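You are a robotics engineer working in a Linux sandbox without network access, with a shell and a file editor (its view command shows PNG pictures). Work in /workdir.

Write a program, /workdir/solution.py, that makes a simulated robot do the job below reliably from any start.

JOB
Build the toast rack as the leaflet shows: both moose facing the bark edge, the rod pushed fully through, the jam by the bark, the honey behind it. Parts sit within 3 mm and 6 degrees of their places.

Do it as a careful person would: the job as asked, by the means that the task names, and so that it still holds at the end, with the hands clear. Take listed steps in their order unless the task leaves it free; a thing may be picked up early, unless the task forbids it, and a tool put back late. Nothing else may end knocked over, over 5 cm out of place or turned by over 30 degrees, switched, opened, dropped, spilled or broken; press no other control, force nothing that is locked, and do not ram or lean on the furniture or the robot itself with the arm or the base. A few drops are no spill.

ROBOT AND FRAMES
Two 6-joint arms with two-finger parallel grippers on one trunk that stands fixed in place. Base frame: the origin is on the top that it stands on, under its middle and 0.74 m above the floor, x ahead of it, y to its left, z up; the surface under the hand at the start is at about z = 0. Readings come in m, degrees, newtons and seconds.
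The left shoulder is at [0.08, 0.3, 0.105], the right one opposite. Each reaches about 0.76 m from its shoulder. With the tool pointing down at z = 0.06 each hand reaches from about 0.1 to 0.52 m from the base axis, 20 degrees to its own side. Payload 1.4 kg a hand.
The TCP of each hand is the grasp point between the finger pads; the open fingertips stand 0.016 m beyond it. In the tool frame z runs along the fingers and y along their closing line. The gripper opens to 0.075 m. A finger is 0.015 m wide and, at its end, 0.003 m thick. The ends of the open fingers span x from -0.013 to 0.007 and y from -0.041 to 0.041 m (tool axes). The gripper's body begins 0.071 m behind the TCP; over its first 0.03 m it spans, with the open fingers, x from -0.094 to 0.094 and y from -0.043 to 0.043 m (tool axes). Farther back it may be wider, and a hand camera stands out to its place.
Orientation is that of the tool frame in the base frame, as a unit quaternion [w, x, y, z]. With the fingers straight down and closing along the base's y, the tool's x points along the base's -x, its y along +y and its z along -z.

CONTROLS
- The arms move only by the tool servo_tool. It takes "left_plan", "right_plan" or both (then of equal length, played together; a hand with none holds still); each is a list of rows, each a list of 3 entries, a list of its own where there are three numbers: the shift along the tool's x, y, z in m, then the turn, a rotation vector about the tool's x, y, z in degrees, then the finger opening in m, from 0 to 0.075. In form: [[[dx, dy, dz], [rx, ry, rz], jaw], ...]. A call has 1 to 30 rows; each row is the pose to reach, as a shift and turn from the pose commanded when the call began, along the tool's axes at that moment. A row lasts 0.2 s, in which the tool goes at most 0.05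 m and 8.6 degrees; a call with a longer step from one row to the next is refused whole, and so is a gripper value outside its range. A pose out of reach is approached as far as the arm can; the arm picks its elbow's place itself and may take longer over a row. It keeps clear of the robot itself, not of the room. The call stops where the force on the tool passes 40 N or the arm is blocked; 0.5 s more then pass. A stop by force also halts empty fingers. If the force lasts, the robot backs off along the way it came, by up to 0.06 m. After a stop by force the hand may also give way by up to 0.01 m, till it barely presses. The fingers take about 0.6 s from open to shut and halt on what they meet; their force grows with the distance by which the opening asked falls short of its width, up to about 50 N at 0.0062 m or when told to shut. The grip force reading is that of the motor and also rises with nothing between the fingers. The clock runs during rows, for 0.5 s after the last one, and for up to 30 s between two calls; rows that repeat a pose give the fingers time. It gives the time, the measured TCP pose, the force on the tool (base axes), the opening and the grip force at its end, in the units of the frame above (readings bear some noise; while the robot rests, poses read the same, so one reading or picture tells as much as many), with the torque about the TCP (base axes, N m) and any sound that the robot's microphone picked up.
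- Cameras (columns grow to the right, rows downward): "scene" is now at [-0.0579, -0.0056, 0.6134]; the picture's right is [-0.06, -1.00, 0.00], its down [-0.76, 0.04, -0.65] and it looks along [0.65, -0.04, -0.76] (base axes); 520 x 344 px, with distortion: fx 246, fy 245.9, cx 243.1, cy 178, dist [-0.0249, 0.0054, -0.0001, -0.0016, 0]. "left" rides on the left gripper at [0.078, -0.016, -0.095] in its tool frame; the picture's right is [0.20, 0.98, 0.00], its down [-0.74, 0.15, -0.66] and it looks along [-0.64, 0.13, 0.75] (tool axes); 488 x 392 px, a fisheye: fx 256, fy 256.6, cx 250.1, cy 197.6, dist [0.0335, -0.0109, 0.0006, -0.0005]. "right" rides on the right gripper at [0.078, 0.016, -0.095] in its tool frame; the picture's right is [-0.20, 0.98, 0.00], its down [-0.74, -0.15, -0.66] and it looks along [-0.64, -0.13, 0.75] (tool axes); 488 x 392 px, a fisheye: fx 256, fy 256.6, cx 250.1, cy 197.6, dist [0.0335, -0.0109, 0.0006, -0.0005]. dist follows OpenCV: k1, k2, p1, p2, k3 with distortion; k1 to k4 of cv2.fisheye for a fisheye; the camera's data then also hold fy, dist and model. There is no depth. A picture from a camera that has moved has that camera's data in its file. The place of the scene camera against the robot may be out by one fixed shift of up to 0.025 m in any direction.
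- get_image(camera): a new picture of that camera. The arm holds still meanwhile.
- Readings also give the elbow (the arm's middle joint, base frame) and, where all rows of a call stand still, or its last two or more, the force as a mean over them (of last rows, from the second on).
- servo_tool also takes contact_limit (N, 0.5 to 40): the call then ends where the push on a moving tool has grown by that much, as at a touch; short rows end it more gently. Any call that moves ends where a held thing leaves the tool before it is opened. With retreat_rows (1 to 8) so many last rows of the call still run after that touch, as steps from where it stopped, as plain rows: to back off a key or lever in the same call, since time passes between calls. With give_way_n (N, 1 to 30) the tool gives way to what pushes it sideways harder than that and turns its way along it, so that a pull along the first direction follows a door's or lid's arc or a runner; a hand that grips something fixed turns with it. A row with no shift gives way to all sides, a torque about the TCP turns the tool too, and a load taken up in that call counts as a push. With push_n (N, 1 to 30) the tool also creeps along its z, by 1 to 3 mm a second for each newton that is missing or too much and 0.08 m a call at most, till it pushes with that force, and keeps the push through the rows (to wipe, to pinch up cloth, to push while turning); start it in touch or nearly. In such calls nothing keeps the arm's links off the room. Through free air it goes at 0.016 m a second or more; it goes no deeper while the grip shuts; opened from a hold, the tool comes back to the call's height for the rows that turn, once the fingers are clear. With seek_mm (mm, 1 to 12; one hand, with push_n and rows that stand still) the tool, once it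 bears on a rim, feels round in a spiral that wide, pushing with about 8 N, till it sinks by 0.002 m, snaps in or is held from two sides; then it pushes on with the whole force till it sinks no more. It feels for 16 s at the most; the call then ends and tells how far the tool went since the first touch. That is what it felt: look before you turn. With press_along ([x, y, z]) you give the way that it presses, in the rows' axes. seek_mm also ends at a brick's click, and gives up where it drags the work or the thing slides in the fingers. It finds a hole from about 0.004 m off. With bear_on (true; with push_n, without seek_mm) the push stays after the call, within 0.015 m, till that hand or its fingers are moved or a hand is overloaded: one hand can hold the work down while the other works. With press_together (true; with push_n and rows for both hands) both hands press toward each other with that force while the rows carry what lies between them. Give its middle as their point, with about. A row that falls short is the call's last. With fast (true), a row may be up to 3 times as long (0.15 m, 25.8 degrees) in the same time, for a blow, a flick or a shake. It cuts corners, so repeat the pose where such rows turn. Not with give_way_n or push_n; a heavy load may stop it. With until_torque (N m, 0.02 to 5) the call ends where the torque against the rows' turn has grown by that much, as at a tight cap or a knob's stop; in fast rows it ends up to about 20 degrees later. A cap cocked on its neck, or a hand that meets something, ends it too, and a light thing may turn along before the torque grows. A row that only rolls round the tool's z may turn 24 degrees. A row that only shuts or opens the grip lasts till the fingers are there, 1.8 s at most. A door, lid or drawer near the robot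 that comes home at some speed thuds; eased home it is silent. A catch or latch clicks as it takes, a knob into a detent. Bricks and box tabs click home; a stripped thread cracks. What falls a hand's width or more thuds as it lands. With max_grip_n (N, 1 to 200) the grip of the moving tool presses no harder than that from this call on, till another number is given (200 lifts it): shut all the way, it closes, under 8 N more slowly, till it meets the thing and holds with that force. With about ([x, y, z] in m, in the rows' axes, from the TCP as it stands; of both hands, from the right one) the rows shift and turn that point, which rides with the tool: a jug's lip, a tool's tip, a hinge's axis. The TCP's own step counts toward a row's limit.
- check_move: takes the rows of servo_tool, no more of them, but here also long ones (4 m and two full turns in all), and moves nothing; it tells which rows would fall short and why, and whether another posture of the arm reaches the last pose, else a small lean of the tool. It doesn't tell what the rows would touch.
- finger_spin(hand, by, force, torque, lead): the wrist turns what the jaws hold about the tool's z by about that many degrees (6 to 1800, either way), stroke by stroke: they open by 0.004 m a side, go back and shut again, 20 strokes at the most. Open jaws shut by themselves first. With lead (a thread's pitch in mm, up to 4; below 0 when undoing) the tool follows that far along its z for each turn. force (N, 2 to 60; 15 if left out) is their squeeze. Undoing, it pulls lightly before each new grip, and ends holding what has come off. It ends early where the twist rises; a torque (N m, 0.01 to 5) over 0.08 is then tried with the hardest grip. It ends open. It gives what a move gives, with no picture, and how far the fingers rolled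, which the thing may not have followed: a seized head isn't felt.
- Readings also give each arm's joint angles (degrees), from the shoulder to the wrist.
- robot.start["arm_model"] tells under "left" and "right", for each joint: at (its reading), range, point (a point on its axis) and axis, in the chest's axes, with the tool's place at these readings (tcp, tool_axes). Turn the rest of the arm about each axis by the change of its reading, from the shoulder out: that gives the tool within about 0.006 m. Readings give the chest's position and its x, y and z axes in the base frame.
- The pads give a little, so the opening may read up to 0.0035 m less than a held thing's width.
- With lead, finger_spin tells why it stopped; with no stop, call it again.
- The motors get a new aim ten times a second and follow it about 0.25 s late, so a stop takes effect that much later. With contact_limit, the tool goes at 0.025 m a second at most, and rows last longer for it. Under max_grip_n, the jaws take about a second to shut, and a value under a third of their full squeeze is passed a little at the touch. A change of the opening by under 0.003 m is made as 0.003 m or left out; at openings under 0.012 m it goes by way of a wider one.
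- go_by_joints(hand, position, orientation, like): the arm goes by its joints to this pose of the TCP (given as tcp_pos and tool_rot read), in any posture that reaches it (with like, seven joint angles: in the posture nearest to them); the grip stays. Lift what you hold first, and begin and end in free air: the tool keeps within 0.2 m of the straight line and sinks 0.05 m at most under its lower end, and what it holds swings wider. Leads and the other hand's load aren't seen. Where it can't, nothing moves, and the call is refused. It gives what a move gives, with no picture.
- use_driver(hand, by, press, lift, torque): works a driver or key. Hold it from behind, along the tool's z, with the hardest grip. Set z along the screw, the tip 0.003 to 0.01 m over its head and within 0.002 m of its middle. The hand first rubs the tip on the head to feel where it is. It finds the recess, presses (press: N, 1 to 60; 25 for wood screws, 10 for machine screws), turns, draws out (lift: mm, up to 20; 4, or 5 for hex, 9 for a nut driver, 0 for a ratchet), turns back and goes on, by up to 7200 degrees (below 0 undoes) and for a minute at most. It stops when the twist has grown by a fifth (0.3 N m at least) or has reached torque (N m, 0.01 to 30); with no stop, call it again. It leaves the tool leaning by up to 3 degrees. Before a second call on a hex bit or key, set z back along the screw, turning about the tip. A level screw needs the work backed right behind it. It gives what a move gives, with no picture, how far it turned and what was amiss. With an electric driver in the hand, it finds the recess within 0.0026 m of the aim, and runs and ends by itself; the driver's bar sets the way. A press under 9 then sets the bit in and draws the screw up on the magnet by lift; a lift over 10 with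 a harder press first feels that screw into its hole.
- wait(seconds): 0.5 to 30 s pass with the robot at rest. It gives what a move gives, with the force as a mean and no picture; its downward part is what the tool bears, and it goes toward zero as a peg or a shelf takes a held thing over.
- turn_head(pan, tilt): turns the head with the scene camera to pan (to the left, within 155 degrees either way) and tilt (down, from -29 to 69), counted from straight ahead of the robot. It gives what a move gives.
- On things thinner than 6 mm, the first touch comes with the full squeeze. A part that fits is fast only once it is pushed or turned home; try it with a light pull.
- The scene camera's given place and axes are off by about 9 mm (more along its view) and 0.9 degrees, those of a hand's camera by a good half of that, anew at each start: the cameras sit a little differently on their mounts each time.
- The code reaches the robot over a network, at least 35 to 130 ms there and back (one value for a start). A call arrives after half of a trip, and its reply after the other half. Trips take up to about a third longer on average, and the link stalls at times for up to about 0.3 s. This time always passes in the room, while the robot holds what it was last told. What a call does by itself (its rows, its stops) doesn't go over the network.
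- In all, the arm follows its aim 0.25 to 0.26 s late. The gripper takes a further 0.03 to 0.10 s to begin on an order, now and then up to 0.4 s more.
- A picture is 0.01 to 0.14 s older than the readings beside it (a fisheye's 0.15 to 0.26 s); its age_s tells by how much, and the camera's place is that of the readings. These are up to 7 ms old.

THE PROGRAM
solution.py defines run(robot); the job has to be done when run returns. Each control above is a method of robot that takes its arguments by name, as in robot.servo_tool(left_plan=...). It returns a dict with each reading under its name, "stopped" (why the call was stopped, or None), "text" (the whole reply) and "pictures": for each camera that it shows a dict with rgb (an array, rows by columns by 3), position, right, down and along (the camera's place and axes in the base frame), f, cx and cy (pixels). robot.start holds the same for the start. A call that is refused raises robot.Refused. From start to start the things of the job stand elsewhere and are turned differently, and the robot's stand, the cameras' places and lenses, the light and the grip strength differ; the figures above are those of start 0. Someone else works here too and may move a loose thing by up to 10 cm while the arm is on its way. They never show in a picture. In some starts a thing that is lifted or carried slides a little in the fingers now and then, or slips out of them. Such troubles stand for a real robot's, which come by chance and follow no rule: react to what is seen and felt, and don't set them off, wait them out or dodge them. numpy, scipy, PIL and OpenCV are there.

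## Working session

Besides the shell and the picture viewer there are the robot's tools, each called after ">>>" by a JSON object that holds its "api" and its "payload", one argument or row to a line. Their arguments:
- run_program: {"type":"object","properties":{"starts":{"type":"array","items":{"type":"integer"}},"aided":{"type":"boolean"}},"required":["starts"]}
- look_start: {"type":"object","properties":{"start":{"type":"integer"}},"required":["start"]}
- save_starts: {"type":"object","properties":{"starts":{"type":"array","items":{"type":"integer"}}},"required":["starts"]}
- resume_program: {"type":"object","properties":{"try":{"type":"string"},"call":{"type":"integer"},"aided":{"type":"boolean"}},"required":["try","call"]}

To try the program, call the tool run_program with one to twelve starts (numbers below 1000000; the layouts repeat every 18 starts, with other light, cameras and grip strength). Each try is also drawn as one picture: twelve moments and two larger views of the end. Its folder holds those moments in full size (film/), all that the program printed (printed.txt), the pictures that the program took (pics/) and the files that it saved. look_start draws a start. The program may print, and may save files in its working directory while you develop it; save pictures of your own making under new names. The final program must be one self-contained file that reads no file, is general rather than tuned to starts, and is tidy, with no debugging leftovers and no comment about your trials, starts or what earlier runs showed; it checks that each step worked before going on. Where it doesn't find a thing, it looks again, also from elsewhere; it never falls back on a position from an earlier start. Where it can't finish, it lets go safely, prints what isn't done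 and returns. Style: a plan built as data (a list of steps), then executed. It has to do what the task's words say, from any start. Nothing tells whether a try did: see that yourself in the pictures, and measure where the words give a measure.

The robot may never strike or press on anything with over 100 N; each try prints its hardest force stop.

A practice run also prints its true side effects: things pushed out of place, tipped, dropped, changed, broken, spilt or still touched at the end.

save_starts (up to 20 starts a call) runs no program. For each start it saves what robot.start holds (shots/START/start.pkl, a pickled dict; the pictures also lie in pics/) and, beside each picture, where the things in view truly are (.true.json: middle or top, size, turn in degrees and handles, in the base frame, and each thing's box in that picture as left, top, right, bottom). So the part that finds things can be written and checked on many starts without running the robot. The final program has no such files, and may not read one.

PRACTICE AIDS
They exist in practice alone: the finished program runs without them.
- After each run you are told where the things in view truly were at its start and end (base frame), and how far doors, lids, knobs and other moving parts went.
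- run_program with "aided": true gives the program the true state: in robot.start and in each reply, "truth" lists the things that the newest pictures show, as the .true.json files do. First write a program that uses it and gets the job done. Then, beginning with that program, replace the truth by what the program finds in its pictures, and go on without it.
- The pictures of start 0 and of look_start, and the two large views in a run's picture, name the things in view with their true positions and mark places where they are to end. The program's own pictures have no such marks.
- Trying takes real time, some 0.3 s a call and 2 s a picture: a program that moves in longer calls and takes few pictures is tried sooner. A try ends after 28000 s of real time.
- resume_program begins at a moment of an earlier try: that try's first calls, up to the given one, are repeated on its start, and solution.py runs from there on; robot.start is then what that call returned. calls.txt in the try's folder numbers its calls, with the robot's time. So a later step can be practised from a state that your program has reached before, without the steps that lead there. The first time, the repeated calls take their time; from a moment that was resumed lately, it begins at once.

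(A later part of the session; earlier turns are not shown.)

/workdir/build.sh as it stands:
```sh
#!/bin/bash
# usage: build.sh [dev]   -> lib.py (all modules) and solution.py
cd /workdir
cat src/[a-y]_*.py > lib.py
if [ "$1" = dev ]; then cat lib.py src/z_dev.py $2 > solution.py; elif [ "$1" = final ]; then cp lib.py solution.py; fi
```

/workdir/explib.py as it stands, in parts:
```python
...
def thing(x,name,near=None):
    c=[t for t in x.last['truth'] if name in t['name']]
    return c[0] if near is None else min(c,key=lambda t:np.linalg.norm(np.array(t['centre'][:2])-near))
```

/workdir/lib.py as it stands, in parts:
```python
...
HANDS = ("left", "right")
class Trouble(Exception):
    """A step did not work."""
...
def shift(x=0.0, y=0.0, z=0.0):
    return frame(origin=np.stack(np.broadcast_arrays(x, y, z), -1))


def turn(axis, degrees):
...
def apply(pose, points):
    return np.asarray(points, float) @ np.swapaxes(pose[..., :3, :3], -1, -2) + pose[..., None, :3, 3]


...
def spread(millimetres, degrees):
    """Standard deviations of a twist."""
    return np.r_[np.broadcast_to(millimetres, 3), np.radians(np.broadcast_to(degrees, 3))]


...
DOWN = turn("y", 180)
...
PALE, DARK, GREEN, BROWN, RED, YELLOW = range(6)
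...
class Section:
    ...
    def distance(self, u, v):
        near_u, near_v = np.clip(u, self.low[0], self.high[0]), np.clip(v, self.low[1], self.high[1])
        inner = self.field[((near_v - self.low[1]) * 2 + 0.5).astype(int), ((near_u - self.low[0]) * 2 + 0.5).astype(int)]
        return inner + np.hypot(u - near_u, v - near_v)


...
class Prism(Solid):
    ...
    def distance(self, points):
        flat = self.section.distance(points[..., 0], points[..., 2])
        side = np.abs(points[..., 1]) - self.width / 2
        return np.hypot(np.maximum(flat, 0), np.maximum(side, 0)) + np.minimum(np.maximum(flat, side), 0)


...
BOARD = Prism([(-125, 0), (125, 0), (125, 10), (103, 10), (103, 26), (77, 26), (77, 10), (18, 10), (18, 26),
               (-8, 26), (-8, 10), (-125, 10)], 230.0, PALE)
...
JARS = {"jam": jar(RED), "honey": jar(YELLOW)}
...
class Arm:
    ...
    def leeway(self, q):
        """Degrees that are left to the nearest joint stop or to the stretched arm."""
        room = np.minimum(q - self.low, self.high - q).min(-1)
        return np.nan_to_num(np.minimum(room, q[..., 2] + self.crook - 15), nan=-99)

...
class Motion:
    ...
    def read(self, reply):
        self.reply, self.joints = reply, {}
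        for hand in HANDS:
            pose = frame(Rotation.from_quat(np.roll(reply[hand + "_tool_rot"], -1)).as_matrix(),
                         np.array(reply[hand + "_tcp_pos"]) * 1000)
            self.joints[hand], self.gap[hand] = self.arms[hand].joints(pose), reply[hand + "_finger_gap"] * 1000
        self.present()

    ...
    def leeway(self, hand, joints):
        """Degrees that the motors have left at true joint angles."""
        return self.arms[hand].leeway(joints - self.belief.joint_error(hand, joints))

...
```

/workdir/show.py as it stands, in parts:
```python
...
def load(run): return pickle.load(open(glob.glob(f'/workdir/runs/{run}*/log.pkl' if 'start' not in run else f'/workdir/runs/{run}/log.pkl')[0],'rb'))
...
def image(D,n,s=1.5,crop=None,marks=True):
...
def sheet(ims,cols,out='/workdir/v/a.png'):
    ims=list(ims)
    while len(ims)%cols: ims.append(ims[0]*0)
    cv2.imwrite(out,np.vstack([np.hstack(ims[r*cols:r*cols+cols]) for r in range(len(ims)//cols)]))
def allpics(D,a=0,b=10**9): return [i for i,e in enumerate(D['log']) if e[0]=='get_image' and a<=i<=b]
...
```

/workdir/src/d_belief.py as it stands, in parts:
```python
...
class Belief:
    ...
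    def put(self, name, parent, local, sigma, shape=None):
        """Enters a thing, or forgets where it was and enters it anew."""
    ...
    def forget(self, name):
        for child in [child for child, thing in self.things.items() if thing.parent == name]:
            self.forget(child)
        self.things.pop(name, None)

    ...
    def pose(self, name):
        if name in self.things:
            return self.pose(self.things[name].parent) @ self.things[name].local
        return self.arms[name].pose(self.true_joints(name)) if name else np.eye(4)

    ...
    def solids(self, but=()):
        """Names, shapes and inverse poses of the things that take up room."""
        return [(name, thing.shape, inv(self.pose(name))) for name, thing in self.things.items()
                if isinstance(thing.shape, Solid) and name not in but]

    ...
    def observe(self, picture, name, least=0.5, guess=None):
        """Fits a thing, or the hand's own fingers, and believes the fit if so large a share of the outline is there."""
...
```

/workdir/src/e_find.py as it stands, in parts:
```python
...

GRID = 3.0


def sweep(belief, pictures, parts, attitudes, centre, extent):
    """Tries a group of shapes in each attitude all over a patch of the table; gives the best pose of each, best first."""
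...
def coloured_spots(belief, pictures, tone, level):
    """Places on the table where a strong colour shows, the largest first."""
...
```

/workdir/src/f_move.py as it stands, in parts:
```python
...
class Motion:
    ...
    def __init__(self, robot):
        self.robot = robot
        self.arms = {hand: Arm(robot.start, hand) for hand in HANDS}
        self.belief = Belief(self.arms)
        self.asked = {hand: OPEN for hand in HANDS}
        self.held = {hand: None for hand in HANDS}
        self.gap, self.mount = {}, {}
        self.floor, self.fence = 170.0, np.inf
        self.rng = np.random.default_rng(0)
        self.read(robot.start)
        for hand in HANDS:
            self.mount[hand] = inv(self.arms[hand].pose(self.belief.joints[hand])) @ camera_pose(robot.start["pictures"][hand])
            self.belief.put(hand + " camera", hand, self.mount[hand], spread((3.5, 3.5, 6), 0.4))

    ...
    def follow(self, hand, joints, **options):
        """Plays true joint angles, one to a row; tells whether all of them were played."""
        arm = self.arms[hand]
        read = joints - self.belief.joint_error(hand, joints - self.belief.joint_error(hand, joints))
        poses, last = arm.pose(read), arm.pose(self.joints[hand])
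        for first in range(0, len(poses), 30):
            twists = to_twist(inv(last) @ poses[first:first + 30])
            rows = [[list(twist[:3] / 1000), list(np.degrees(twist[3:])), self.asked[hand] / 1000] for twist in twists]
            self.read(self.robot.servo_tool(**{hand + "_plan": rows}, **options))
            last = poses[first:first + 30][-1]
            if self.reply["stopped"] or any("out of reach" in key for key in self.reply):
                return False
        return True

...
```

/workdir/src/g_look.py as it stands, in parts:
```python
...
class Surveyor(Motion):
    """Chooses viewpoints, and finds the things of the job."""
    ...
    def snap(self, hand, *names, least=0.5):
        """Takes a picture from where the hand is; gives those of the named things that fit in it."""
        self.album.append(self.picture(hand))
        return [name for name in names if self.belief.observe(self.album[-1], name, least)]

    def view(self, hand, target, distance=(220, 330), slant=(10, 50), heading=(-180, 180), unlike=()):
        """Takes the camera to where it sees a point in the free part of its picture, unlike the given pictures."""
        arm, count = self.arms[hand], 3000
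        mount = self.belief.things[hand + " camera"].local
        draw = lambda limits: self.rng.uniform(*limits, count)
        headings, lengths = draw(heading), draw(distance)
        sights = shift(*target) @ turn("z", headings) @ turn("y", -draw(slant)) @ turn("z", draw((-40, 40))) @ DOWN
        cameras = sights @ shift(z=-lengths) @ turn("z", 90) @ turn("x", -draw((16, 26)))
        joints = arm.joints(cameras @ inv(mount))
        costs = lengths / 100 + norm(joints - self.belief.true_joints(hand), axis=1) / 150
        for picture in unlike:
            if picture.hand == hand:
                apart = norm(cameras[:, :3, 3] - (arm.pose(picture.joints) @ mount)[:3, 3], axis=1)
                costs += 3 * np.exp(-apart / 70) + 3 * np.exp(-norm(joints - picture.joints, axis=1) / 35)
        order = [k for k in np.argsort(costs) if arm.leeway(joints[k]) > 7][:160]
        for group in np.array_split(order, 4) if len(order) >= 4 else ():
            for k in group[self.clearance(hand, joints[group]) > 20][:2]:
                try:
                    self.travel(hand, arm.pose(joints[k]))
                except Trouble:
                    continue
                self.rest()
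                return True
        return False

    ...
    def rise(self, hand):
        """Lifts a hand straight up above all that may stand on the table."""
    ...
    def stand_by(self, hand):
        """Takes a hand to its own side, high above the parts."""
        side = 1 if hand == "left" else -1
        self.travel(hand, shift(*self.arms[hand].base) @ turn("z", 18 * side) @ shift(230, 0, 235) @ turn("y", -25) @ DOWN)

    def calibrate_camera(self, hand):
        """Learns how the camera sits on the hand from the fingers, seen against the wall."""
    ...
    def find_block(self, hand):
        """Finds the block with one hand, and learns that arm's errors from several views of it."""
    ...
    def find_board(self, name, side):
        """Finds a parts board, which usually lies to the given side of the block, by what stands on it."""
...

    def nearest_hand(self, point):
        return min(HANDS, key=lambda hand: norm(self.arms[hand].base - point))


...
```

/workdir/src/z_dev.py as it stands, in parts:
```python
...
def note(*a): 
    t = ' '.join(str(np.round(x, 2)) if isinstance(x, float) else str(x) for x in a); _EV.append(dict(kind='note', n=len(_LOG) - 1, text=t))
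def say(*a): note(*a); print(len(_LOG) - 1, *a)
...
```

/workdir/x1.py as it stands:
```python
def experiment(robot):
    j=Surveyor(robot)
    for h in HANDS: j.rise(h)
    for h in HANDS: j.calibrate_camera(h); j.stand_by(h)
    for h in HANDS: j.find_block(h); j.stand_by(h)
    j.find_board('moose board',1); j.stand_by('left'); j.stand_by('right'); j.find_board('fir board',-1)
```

```bash
cd /workdir; python show.py 006_start0 list; python - <<'E'
from show import *
D=load('006_start0'); print([e[0][:3] for e in D['log']])
E
python show.py 006_start0 range; ls runs/006_start0 runs/006_start0/pics; du -sh runs/006_start0; wc -l lib.py
```

```text
5 p5 l left ok 90 1.00 m7 [-7.   6.8  6.3 -0.4  0.   0.4]
8 p8 l left ok 66 1.00 m1 [0.1 0.1 0.  0.1 0.  0.1]
12 p12 r right ok 89 0.99 m4 [1.  4.2 5.  0.  0.4 0.2]
15 p15 r right ok 66 1.00 m1 [ 0.   0.1 -0.   0.1  0.1  0.2]
19 p19 l block ok 315 0.97 m2 [ 2.3 -1.5  5.1 -2.9  1.6  0. ]
23 p23 r block ok 323 1.00 m5 [ -4.7 -12.5  -6.4   0.1   3.   -0.2]
['sta', 'ser', 'ser', 'ser', 'wai', 'get', 'ser', 'wai', 'get', 'ser', 'ser', 'wai', 'get', 'ser', 'wai', 'get', 'ser', 'ser', 'wai', 'get', 'ser', 'ser', 'wai', 'get', 'ser']
runs/006_start0:
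calls.txt
film
film.png
log.pkl
pics
printed.txt
solution.py

runs/006_start0/pics:
000_left.json
000_left.png
000_right.json
000_right.png
000_scene.json
000_scene.png
006_left.json
006_left.png
009_left.json
009_left.png
014_right.json
014_right.png
018_right.json
018_right.png
023_left.json
023_left.png
028_right.json
028_right.png
12M	runs/006_start0
1061 lib.py
```

View /workdir/v/a.png

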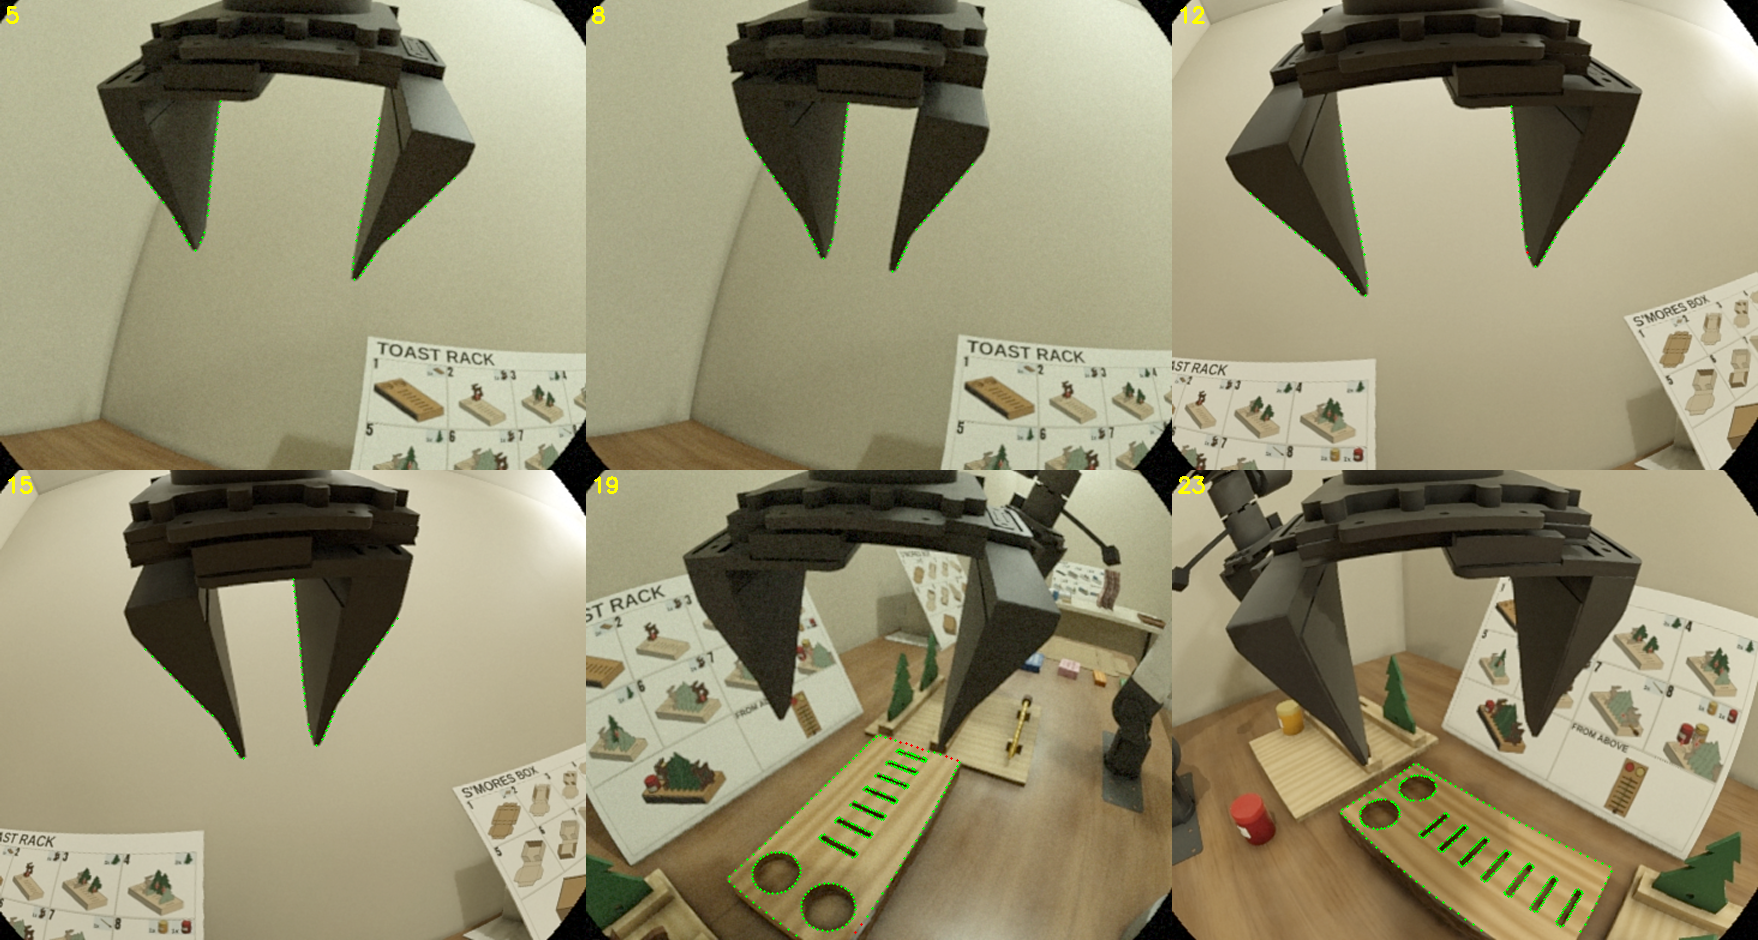

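```bash
cd /workdir; python - <<'E'
s=open('src/g_look.py').read()
s=s.replace('''        joints = arm.joints(cameras @ inv(mount))
''','''        tools = cameras @ inv(mount)
        joints = arm.joints(tools)
        usable = (arm.leeway(joints) > 7) & (np.minimum(tools[:, 2, 3], cameras[:, 2, 3] - 20) > self.floor + 37)
''')
s=s.replace("order = [k for k in np.argsort(costs) if arm.leeway(joints[k]) > 7][:160]","order = [k for k in np.argsort(costs) if usable[k]][:320]")
s=s.replace("for group in np.array_split(order, 4) if len(order) >= 4 else ():","for group in (np.array(order[k:k + 40]) for k in range(0, len(order), 40)):")
open('src/g_look.py','w').write(s)
E
./build.sh dev x1.py
```

```text
(no output)
```

>>> {"api": "run_program", "payload": {
  "starts": [0,2],
  "aided": true
}}

```text
start 0: the program ran to its end; ended at 110 s after 68 calls; force stops 0; side effects: none; picture: runs/007_start0/film.png
truly, at the start (base frame, m): slotted maple block middle [0.34, -0.002, 0.017], turned -85.0 degrees; moose end panel middle [0.346, 0.351, 0.065], turned -87.0 degrees; small fir divider middle [0.34, -0.219, 0.058], turned -86.0 degrees; medium fir divider middle [0.425, -0.214, 0.068], turned -86.0 degrees; tall fir divider middle [0.437, 0.24, 0.078], turned -87.0 degrees; medium fir divider middle [0.432, -0.33, 0.068], turned -86.0 degrees; small fir divider middle [0.347, -0.335, 0.058], turned -86.0 degrees; moose end panel middle [0.352, 0.236, 0.065], turned -87.0 degrees; brass tie rod middle [0.244, -0.284, 0.027], turned -86.0 degrees; mini jam jar middle [0.177, 0.186, 0.025], turned -101.0 degrees; mini honey jar middle [0.299, 0.381, 0.035], turned -130.0 degrees; moose parts board middle [0.344, 0.293, 0.013], turned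 -87.0 degrees; fir parts board middle [0.339, -0.278, 0.014], turned -86.0 degrees; leaflet middle [0.597, 0.001, 0.133], turned -91.0 degrees; cracker pack middle [0.28, -0.637, 0.011], turned -88.0 degrees; marshmallow pack middle [0.18, -0.653, 0.012], turned -94.0 degrees
truly, at the end (base frame, m): slotted maple block middle [0.34, -0.002, 0.017], turned -85.0 degrees; moose end panel middle [0.346, 0.351, 0.065], turned -87.0 degrees; small fir divider middle [0.34, -0.219, 0.058], turned -86.0 degrees; medium fir divider middle [0.425, -0.214, 0.068], turned -86.0 degrees; tall fir divider middle [0.437, 0.24, 0.078], turned -87.0 degrees; medium fir divider middle [0.432, -0.33, 0.068], turned -86.0 degrees; small fir divider middle [0.347, -0.335, 0.058], turned -86.0 degrees; moose end panel middle [0.352, 0.236, 0.065], turned -87.0 degrees; brass tie rod middle [0.244, -0.284, 0.027], turned -86.0 degrees; mini jam jar middle [0.177, 0.186, 0.025], turned -101.0 degrees; mini honey jar middle [0.299, 0.381, 0.035], turned -130.0 degrees; fir parts board middle [0.339, -0.278, 0.014], turned -86.0 degrees; moose parts board middle [0.344, 0.293, 0.013], turned -87.0 degrees; cracker pack middle [0.28, -0.637, 0.011], turned -88.0 degrees; marshmallow pack middle [0.18, -0.653, 0.012], turned -94.0 degrees; milk chocolate middle [0.095, -0.655, 0.008], turned -87.0 degrees
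cpu 4 calls 69

start 2: the program ran to its end; ended at 98 s after 65 calls; force stops 0; side effects: none; picture: runs/007_start2/film.png
truly, at the start (base frame, m): slotted maple block middle [0.318, 0.212, 0.017], turned -90.0 degrees; moose end panel middle [0.35, 0.544, 0.065], turned -91.0 degrees; small fir divider middle [0.321, -0.018, 0.058], turned -95.0 degrees; medium fir divider middle [0.405, -0.026, 0.068], turned -95.0 degrees; tall fir divider middle [0.432, 0.426, 0.078], turned -91.0 degrees; medium fir divider middle [0.394, -0.142, 0.068], turned -95.0 degrees; small fir divider middle [0.31, -0.134, 0.058], turned -95.0 degrees; moose end panel middle [0.347, 0.428, 0.065], turned -91.0 degrees; brass tie rod middle [0.216, -0.067, 0.027], turned -95.0 degrees; mini jam jar middle [0.253, 0.457, 0.035], turned -166.0 degrees; mini honey jar middle [0.347, 0.63, 0.025], turned 108.0 degrees; cracker pack middle [0.28, -0.437, 0.011], turned -88.0 degrees; moose parts board middle [0.343, 0.486, 0.013], turned -91.0 degrees; fir parts board middle [0.31, -0.076, 0.014], turned -95.0 degrees; marshmallow pack middle [0.18, -0.453, 0.012], turned -94.0 degrees; brown pizza box left lid wing middle [0.383, -0.562, 0.002], turned to 0.0 degrees (shut 90.0, open 0.0)
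truly, at the end (base frame, m): slotted maple block middle [0.318, 0.212, 0.017], turned -90.0 degrees; moose end panel middle [0.35, 0.544, 0.065], turned -91.0 degrees; small fir divider middle [0.321, -0.018, 0.058], turned -95.0 degrees; medium fir divider middle [0.405, -0.026, 0.068], turned -95.0 degrees; tall fir divider middle [0.432, 0.426, 0.078], turned -91.0 degrees; medium fir divider middle [0.394, -0.142, 0.068], turned -95.0 degrees; small fir divider middle [0.31, -0.134, 0.058], turned -95.0 degrees; moose end panel middle [0.347, 0.428, 0.065], turned -91.0 degrees; brass tie rod middle [0.216, -0.067, 0.027], turned -95.0 degrees; mini jam jar middle [0.253, 0.457, 0.035], turned -166.0 degrees; mini honey jar middle [0.347, 0.63, 0.025], turned 108.0 degrees; fir parts board middle [0.31, -0.076, 0.014], turned -95.0 degrees; moose parts board middle [0.343, 0.486, 0.013], turned -91.0 degrees; cracker pack middle [0.28, -0.437, 0.011], turned -88.0 degrees; marshmallow pack middle [0.18, -0.453, 0.012], turned -94.0 degrees; milk chocolate middle [0.095, -0.455, 0.008], turned -87.0 degrees
truly, parts that move: brown pizza box left lid wing turns from 90 (shut) to 0 (open) degrees: 0 at the start, 0 to 0 on the way, 0 at the end; brown pizza box left back ear turns from 90 (shut) to 0 (open) degrees: 0 at the start, 0 to 0 on the way, 0 at the end; brown pizza box left side turns from 90 (shut) to 0 (open) degrees: 0 at the start, 0 to 0 on the way, 0 at the end
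cpu 4 calls 66
```

```bash
cd /workdir; python show.py 007_start0 list 17; python - <<'E'
from show import *
for r in ('007_start0','007_start2'):
    D=load(r); S=D['state']
    print({k:(v[:3,3],round(np.degrees(np.arctan2(v[1,0],v[0,0])),1)) for k,v in S['poses'].items() if 'b' in k or k=='rod'}); np.set_printoptions(precision=2); print(np.hstack([S['errors']['left'],S['errors']['right']])); np.set_printoptions(precision=1)
D=load('007_start0'); sheet([image(D,n,1.3) for n in allpics(D)[-6:]],3)
E
```

```text
19 p19 l block ok 272 0.99 m2 [ 4.5 -6.4  9.1 -2.8  1.2  0.1]
22 p22 l block ok 314 0.98 m1 [ 2.  -0.7  0.3 -0.1  0.1  0.1]
25 p25 l block ok 320 0.96 m1 [ 1.9 -1.1  0.7 -0.3 -0.3  0.1]
28 p28 l block ok 323 0.99 m0 [ 0.5  0.2 -0.1 -0.1 -0.   0.2]
31 p31 l block ok 272 0.94 m1 [ 0.9 -1.2  2.3 -0.2 -0.2  0. ]
35 p35 r block ok 305 1.00 m4 [ -8.3 -12.6  -5.    0.2   3.1  -2.2]
38 p38 r block ok 297 0.98 m2 [ 0.7  1.1  1.7  0.6 -0.1 -0.2]
41 p41 r block ok 329 0.99 m4 [ 3.5 -2.   0.1 -0.1 -0.4 -0.4]
44 p44 r block ok 294 0.96 m1 [ 0.  -0.5 -1.7  0.   0.5  0. ]
47 p47 r block ok 281 1.00 m1 [-1.3  0.9  0.8  0.1  0.2  0.1]
51 p51 l block ok 270 0.98 m5 [-1.4  2.9 -4.1  0.5  0.2 -0.2]
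54 p54 l block NO 0 0.00 m0 [0. 0. 0. 0. 0. 0.]
57 p57 l block ok 162 0.96 m2 [-0.1  1.9 -2.5  0.3  0.2  0. ]
57 p51 l first moose ok 119 0.98 m1 [-0.2  1.7 -0.9 -0.2 -0.2 -1.3]
57 p51 l second moose ok 96 0.83 m1 [ 0.4 -0.5 -0.5  0.1  0.   0.1]
57 p51 l tall fir ok 72 0.79 m2 [ 0.5 -0.2 -0.4 -0.4  0.3  0.3]
57 p54 l first moose ok 83 1.00 m2 [-1.8 -0.4  0.3 -0.1  0.3 -0.3]
57 p54 l second moose ok 101 0.95 m2 [ 0.1  0.8 -0.1 -0.1 -0.1  0.1]
57 p54 l tall fir ok 79 0.90 m2 [-0.4  0.2 -0.3 -0.2  0.1 -0.4]
57 p57 l first moose ok 62 0.91 m1 [-0.2 -1.  -0.6 -0.1 -0.1  0.4]
57 p57 l second moose ok 64 0.86 m2 [ 0.4 -0.5  0.4  0.  -0.  -0.1]
57 p57 l tall fir ok 76 0.92 m2 [-0.   0.2 -0.7  0.1  0.1  0.3]
62 p62 r block ok 230 1.00 m2 [ 0.9 -2.  -0.9 -0.2 -0.   0.1]
65 p65 r block NO 0 0.00 m0 [0. 0. 0. 0. 0. 0.]
68 p68 r block ok 242 0.93 m3 [ 3.  -2.5 -0.7 -0.1 -0.  -0.4]
68 p62 r first small fir ok 51 0.89 m2 [-0.6 -0.6 -1.5 -0.8  0.1 -0.4]
68 p62 r second small fir ok 52 0.80 m1 [ 0.6  0.9  0.3 -0.1  0.1  0.6]
68 p62 r first medium fir ok 62 0.86 m1 [-0.3  0.1 -0.1 -0.3 -0.2 -0.1]
68 p62 r second medium fir ok 58 0.84 m2 [ 0.5 -0.1 -0.4 -0.1  0.   0.1]
68 p62 r rod NO 0 0.00 m0 [0. 0. 0. 0. 0. 0.]
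68 p65 r first small fir ok 59 1.00 m1 [ 0.4 -0.2  0.2  0.1 -0.1  0.4]
68 p65 r second small fir ok 47 0.85 m3 [ 0.3 -1.   0.2  0.1  0.1 -0.2]
68 p65 r first medium fir ok 69 0.86 m1 [ 0.1  0.4 -0.4 -0.2 -0.1  0.3]
68 p65 r second medium fir ok 59 0.91 m2 [ 0.   0.   0.4 -0.1 -0.   0.5]
68 p65 r rod ok 65 0.57 m0 [ 0.  -0.1  0.2  0.3  0.  -0. ]
68 p68 r first small fir ok 43 0.91 m1 [ 0.9  0.1 -0.5 -0.1  0.  -0.6]
68 p68 r second small fir ok 59 0.94 m1 [ 0.2  0.3  0.  -0.1 -0.  -0. ]
68 p68 r first medium fir ok 61 0.91 m1 [-0.   0.2 -0.3  0.  -0.  -0.3]
68 p68 r second medium fir ok 69 0.92 m1 [ 0.1  0.3 -0.1 -0.  -0.  -0.2]
68 p68 r rod ok 83 0.70 m0 [-0.   0.5 -0.8 -0.1 -0.   0. ]
{'block': (array([342.7,   2.3,  34.1]), np.float64(5.6)), 'moose board': (array([344.4, 300.4,  -0.1]), np.float64(3.5)), 'fir board': (array([ 349.3, -273. ,   -0.1]), np.float64(4.8)), 'rod': (array([ 260.9, -356.2,   26.5]), np.float64(4.9))}
[[ 0.02  1.   -0.88  1.18  3.11  1.33 -1.89  0.3  -0.8  -1.39 -1.38  2.12]
 [-0.19 -0.05  0.04 -0.01  0.15  0.03 -0.17  0.01  0.05  0.06 -0.04  0.01]
 [ 0.    0.03  0.17  0.09 -0.08 -0.    0.    0.14  0.06 -0.15  0.02  0.  ]
 [ 0.01 -0.02 -0.02 -0.03 -0.   -0.01 -0.03 -0.03 -0.03 -0.05  0.08  0.12]]
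{'block': (array([316.3, 211.5,  34.1]), np.float64(-0.7)), 'moose board': (array([345.4, 486.2,   0. ]), np.float64(-2.0)), 'fir board': (array([309.1, -74.9,  -0.2]), np.float64(-6.0)), 'rod': (array([ 206.9, -140.6,   26.9]), np.float64(-5.8))}
[[ 0.82  0.14  0.    0.59  1.15 -1.5   1.01  0.77 -0.64  2.51  2.04  0.47]
 [-0.05 -0.01  0.09 -0.16  0.14 -0.09 -0.12  0.02 -0.05 -0.03 -0.07 -0.  ]
 [ 0.    0.02  0.08  0.29 -0.11 -0.    0.    0.37  0.25 -0.01  0.03 -0.  ]
 [-0.   -0.    0.01  0.01  0.01 -0.    0.   -0.02 -0.01 -0.08 -0.    0.11]]
```

View /workdir/v/a.png

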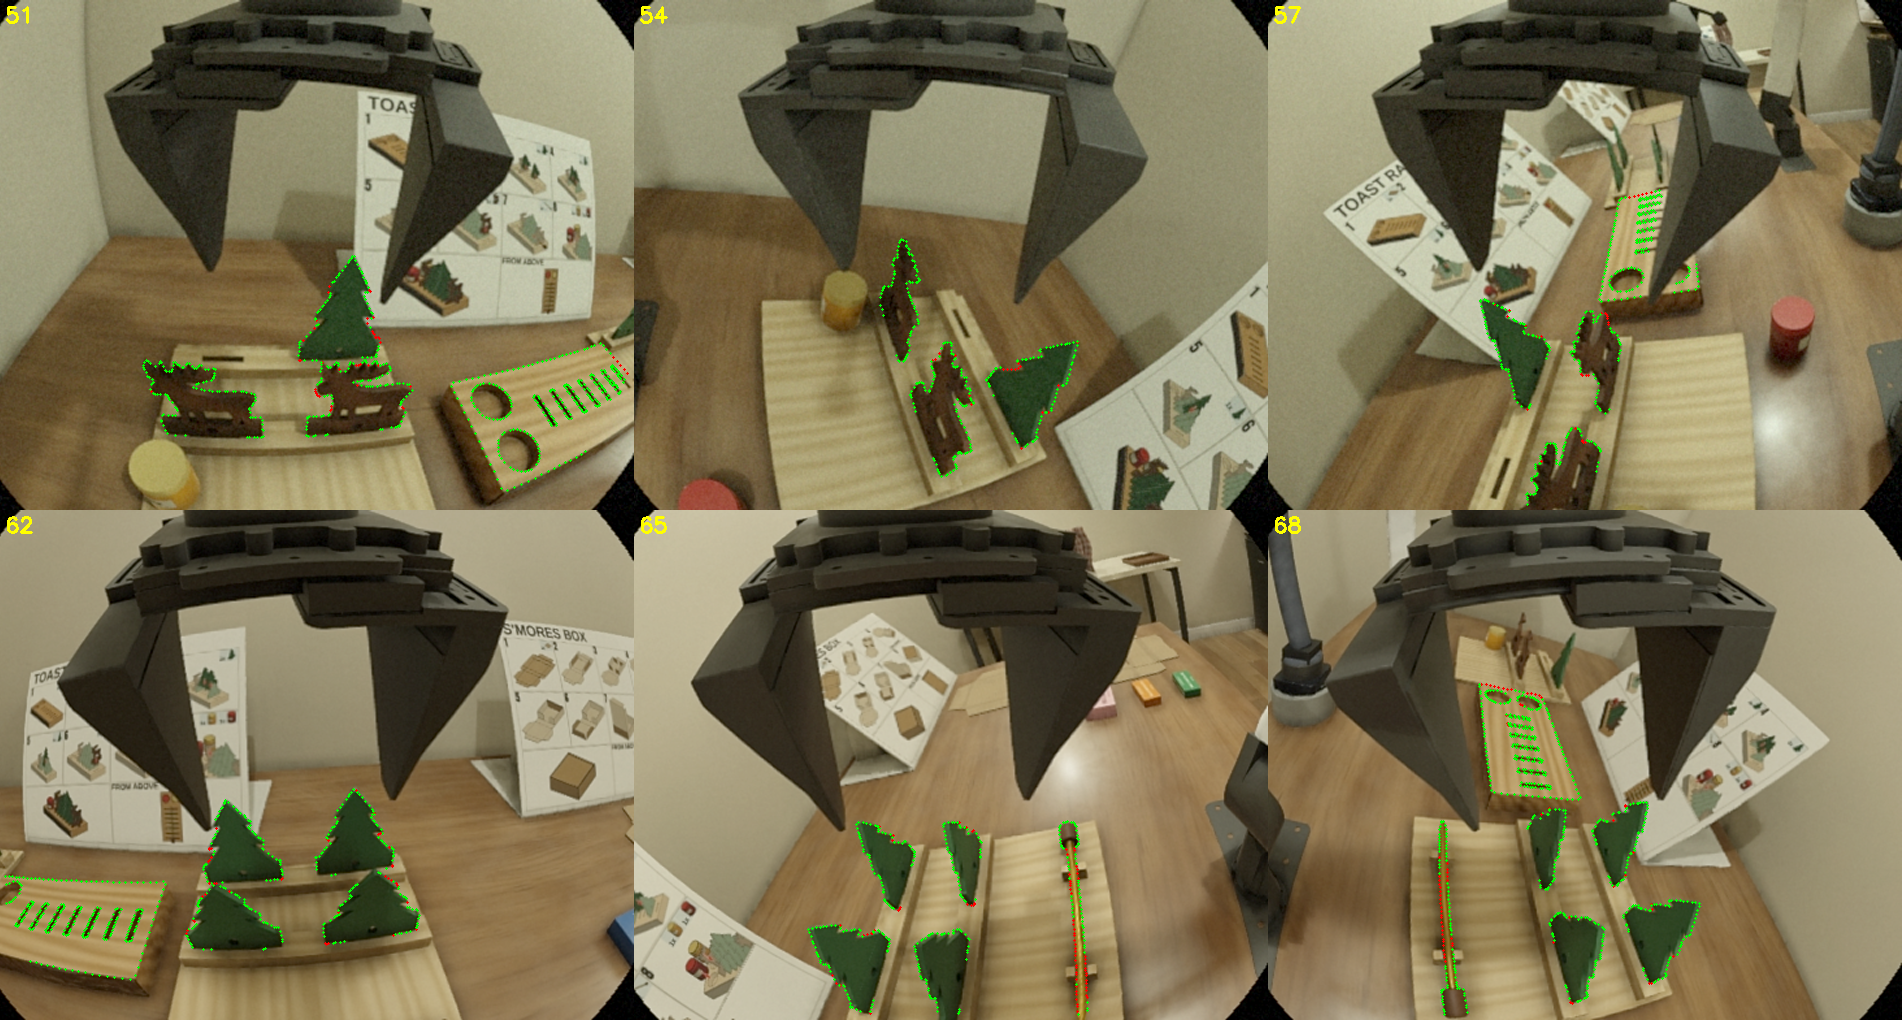

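```bash
cd /workdir; python - <<'E'
s=open('src/g_look.py').read()
s=s.replace('''    def nearest_hand(self''','''    def fit_jar(self, name, pictures, near, extent=45):
        """Fits a jar that stands, leans or lies near a place."""
        belief, shape = self.belief, JARS[name]
        attitudes = [shift(z=z) for z in (24.5, 34.5)]
        attitudes += [shift(z=30) @ turn("z", yaw) @ turn("x", 18) for yaw in range(0, 360, 45)]
        attitudes += [shift(z=z) @ turn("z", yaw) @ turn("x", 90) for yaw in range(0, 180, 15) for z in (21.5, 31.5)]
        for _, guess in sweep(belief, pictures, [(shape, np.eye(4))], attitudes, near, extent)[:3]:
            belief.put(name, None, guess, spread(3, (7, 7, 0.1)), shape)
            if sum(belief.observe(picture, name, 0.45) for picture in pictures) >= 2:
                return True
        belief.forget(name)
        return False

    def find_jar(self, name, first=0):
        """Looks for a jar by its colour, in the pictures from the first on and then all over the table."""
        tone, = JARS[name].tones
        tried = []
        for place in [None] + [(x, y, 0) for y in (350, 550, 150, -50, -250) for x in (230, 430)]:
            if place:
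                first = len(self.album)
                if self.view(self.nearest_hand(place), place, distance=(250, 420), slant=(10, 55)):
                    self.snap(self.nearest_hand(place))
            for spot in coloured_spots(self.belief, self.album[first:], tone, STRONG[tone])[:4]:
                taken = [shape.distance(apply(back, [spot]))[0] for _, shape, back in self.belief.solids(but=[name]) if tone in shape.tones]
                if min(taken, default=99) < 25 or any(norm(spot - other) < 30 for other in tried) or not 80 < spot[0] < 560:
                    continue
                tried.append(spot)
                if self.fit_jar(name, self.close_views(self.nearest_hand(spot), spot, 3), spot):
                    return
        raise Trouble(f"the {name} was not found")

    def close_views(self, hand, target, count, distance=(170, 380), slant=(10, 55), **limits):
        """Pictures of a place from several sides, each tied to the block and the panels that it shows."""
        first = len(self.album)
        for _ in range(count):
            if self.view(hand, target, distance, slant, unlike=self.album[first:], **limits):
                self.snap(hand, *self.landmarks(), least=0.75)
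        return self.album[first:]

    def landmarks(self):
        return [name for name, thing in self.belief.things.items()
                if isinstance(thing.shape, Prism) and thing.shape is not BOARD and thing.parent not in HANDS]

    def nearest_hand(self''')
s=s.replace('''        arm, count = self.arms[hand], 3000
''','''        arm, count = self.arms[hand], 3000
        other = HANDS[1 - HANDS.index(hand)]
        if not self.parked[other]:
            self.stand_by(other)
''')
s=s.replace('''@ turn("y", -25) @ DOWN)
''','''@ turn("y", -25) @ DOWN)
        self.parked[hand] = True
''')
open('src/g_look.py','w').write(s)
s=open('src/f_move.py').read()
s=s.replace('''        self.gap, self.mount = {}, {}
''','''        self.parked = {hand: False for hand in HANDS}
        self.gap, self.mount = {}, {}
''')
s=s.replace('''        arm = self.arms[hand]
        read = ''','''        arm, self.parked[hand] = self.arms[hand], False
        read = ''')
open('src/f_move.py','w').write(s)
s=open('src/e_find.py').read()
s=s.replace("GRID = 3.0\n","GRID = 3.0\nSTRONG = {RED: 1.8, YELLOW: 2.3, GREEN: 0.5}\n")
open('src/e_find.py','w').write(s)
E
cat > x1.py <<'E'
def experiment(robot):
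    j=Surveyor(robot)
    for h in HANDS: j.rise(h)
    for h in HANDS: j.calibrate_camera(h)
    for h in HANDS: j.find_block(h)
    j.find_board('moose board',1); j.find_board('fir board',-1)
    for n in JARS: j.find_jar(n); p=j.belief.pose(n); say(n,p[:3,3],p[:3,2]*100)
    j.floor=0; j.fence=520
    for n in ['first moose','tall fir','jam','honey','first small fir','second medium fir','rod']:
        p=apply(j.belief.pose(n),[j.belief.things[n].shape.middle])[0]; note('close',n)
        kw=dict(slant=(40,80),heading=(-40,40)) if n not in ('jam','honey','rod') else dict(slant=(10,70))
        for pic in j.close_views(j.nearest_hand(p),p,4,distance=(130,260),**kw):
            for m in ('jam','honey','rod'): j.belief.observe(pic,m,.4)
E
./build.sh dev x1.py
```

```text
(no output)
```

>>> {"api": "run_program", "payload": {
  "starts": [16,1]
}}

```text
start 16: the program ran to its end; ended at 143 s after 89 calls; force stops 0; side effects: none; picture: runs/008_start16/film.png
truly, at the start (base frame, m): slotted maple block middle [0.338, 0.009, 0.017], turned -84.0 degrees; moose end panel middle [0.349, 0.337, 0.065], turned -90.0 degrees; small fir divider middle [0.329, -0.215, 0.058], turned -88.0 degrees; medium fir divider middle [0.414, -0.211, 0.068], turned -88.0 degrees; tall fir divider middle [0.435, 0.221, 0.078], turned -90.0 degrees; medium fir divider middle [0.419, -0.327, 0.068], turned -88.0 degrees; small fir divider middle [0.334, -0.331, 0.058], turned -88.0 degrees; moose end panel middle [0.35, 0.221, 0.065], turned -90.0 degrees; brass tie rod middle [0.233, -0.277, 0.027], turned -88.0 degrees; mini jam jar middle [0.298, 0.361, 0.035], turned 76.0 degrees; mini honey jar middle [0.172, 0.194, 0.022], turned -96.0 degrees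; moose parts board middle [0.345, 0.279, 0.013], turned -90.0 degrees; fir parts board middle [0.327, -0.273, 0.014], turned -88.0 degrees; leaflet middle [0.605, 0.007, 0.133], turned -90.0 degrees; cracker pack middle [0.28, -0.637, 0.011], turned -88.0 degrees; marshmallow pack middle [0.18, -0.653, 0.012], turned -94.0 degrees
truly, at the end (base frame, m): slotted maple block middle [0.338, 0.009, 0.017], turned -84.0 degrees; moose end panel middle [0.349, 0.337, 0.065], turned -90.0 degrees; small fir divider middle [0.329, -0.215, 0.058], turned -88.0 degrees; medium fir divider middle [0.414, -0.211, 0.068], turned -88.0 degrees; tall fir divider middle [0.435, 0.221, 0.078], turned -90.0 degrees; medium fir divider middle [0.419, -0.327, 0.068], turned -88.0 degrees; small fir divider middle [0.334, -0.331, 0.058], turned -88.0 degrees; moose end panel middle [0.35, 0.221, 0.065], turned -90.0 degrees; brass tie rod middle [0.233, -0.277, 0.027], turned -88.0 degrees; mini jam jar middle [0.298, 0.361, 0.035], turned 76.0 degrees; mini honey jar middle [0.172, 0.194, 0.022], turned -96.0 degrees; fir parts board middle [0.327, -0.273, 0.014], turned -88.0 degrees; moose parts board middle [0.345, 0.279, 0.013], turned -90.0 degrees; leaflet middle [0.605, 0.007, 0.133], turned -90.0 degrees; cracker pack middle [0.28, -0.637, 0.011], turned -88.0 degrees
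Traceback (most recent call last):
  File "solution.py", line 1153, in run
    try: (globals().get('experiment') or _run)(_Rec(robot))
         ~~~~~~~~~~~~~~~~~~~~~~~~~~~~~~~~~~~~~^^^^^^^^^^^^^
  File "solution.py", line 1162, in experiment
    for n in JARS: j.find_jar(n); p=j.belief.pose(n); say(n,p[:3,3],p[:3,2]*100)
                   ~~~~~~~~~~^^^
  File "solution.py", line 1092, in find_jar
    raise Trouble(f"the {name} was not found")
<run_path>.Trouble: the jam was not found

cpu 5 calls 90

start 1: the program ran to its end; ended at 137 s after 92 calls; force stops 0; side effects: none; picture: runs/008_start1/film.png
truly, at the start (base frame, m): slotted maple block middle [0.275, 0.168, 0.017], turned -97.0 degrees; moose end panel middle [0.29, 0.498, 0.065], turned -90.0 degrees; small fir divider middle [0.271, -0.069, 0.058], turned -96.0 degrees; medium fir divider middle [0.356, -0.078, 0.068], turned -96.0 degrees; tall fir divider middle [0.375, 0.382, 0.078], turned -90.0 degrees; medium fir divider middle [0.344, -0.193, 0.068], turned -96.0 degrees; small fir divider middle [0.259, -0.184, 0.058], turned -96.0 degrees; moose end panel middle [0.29, 0.382, 0.065], turned -90.0 degrees; brass tie rod middle [0.166, -0.116, 0.027], turned -96.0 degrees; mini jam jar middle [0.222, 0.419, 0.035], turned 60.0 degrees; mini honey jar middle [0.434, 0.419, 0.029], turned -171.0 degrees; moose parts board middle [0.285, 0.44, 0.013], turned -90.0 degrees; fir parts board middle [0.26, -0.126, 0.014], turned -96.0 degrees; cracker pack middle [0.23, -0.487, 0.011], turned -88.0 degrees; brown pizza box left lid wing middle [0.333, -0.612, 0.002], turned to 0.0 degrees (shut 90.0, open 0.0); brown pizza box left back ear middle [0.226, -0.602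, 0.002], turned to 0.0 degrees (shut 90.0, open 0.0)
truly, at the end (base frame, m): slotted maple block middle [0.275, 0.168, 0.017], turned -97.0 degrees; moose end panel middle [0.29, 0.498, 0.065], turned -90.0 degrees; small fir divider middle [0.271, -0.069, 0.058], turned -96.0 degrees; medium fir divider middle [0.356, -0.078, 0.068], turned -96.0 degrees; tall fir divider middle [0.375, 0.382, 0.078], turned -90.0 degrees; medium fir divider middle [0.344, -0.193, 0.068], turned -96.0 degrees; small fir divider middle [0.259, -0.184, 0.058], turned -96.0 degrees; moose end panel middle [0.29, 0.382, 0.065], turned -90.0 degrees; brass tie rod middle [0.166, -0.116, 0.027], turned -96.0 degrees; mini jam jar middle [0.222, 0.419, 0.035], turned 60.0 degrees; mini honey jar middle [0.434, 0.419, 0.029], turned -171.0 degrees; moose parts board middle [0.285, 0.44, 0.013], turned -90.0 degrees; fir parts board middle [0.26, -0.126, 0.014], turned -96.0 degrees; cracker pack middle [0.23, -0.487, 0.011], turned -88.0 degrees; marshmallow pack middle [0.13, -0.503, 0.012], turned -94.0 degrees; leaflet middle [0.553, 0.153, 0.133], turned -89.0 degrees
truly, parts that move: brown pizza box left lid wing turns from 90 (shut) to 0 (open) degrees: 0 at the start, 0 to 0 on the way, 0 at the end; brown pizza box left back ear turns from 90 (shut) to 0 (open) degrees: 0 at the start, 0 to 0 on the way, 0 at the end; brown pizza box lid turns from 90 (shut) to 0 (open) degrees: 0 at the start, 0 to 0 on the way, 0 at the end
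Traceback (most recent call last):
  File "solution.py", line 1153, in run
    try: (globals().get('experiment') or _run)(_Rec(robot))
         ~~~~~~~~~~~~~~~~~~~~~~~~~~~~~~~~~~~~~^^^^^^^^^^^^^
  File "solution.py", line 1162, in experiment
    for n in JARS: j.find_jar(n); p=j.belief.pose(n); say(n,p[:3,3],p[:3,2]*100)
                   ~~~~~~~~~~^^^
  File "solution.py", line 1092, in find_jar
    raise Trouble(f"the {name} was not found")
<run_path>.Trouble: the jam was not found

cpu 6 calls 93
```

```bash
cd /workdir; python show.py 008_start16 list 66 | grep -v -E 'fir|moose|block' | head -30; python - <<'E'
from show import *
D=load('008_start16'); ids=allpics(D,66); print(ids); sheet([image(D,n,1.2) for n in ids[:6]],3)
E
```

```text
66 p60 r rod NO 0 0.00 m0 [0. 0. 0. 0. 0. 0.]
66 p63 r rod ok 84 0.79 m1 [ 0.1 -0.4  0.2  0.8  0.   0.1]
66 p66 r rod ok 70 0.71 m1 [-0.  -1.   0.5  0.4 -0.1 -0.1]
[66, 70, 73, 76, 79, 83, 86, 89]
```

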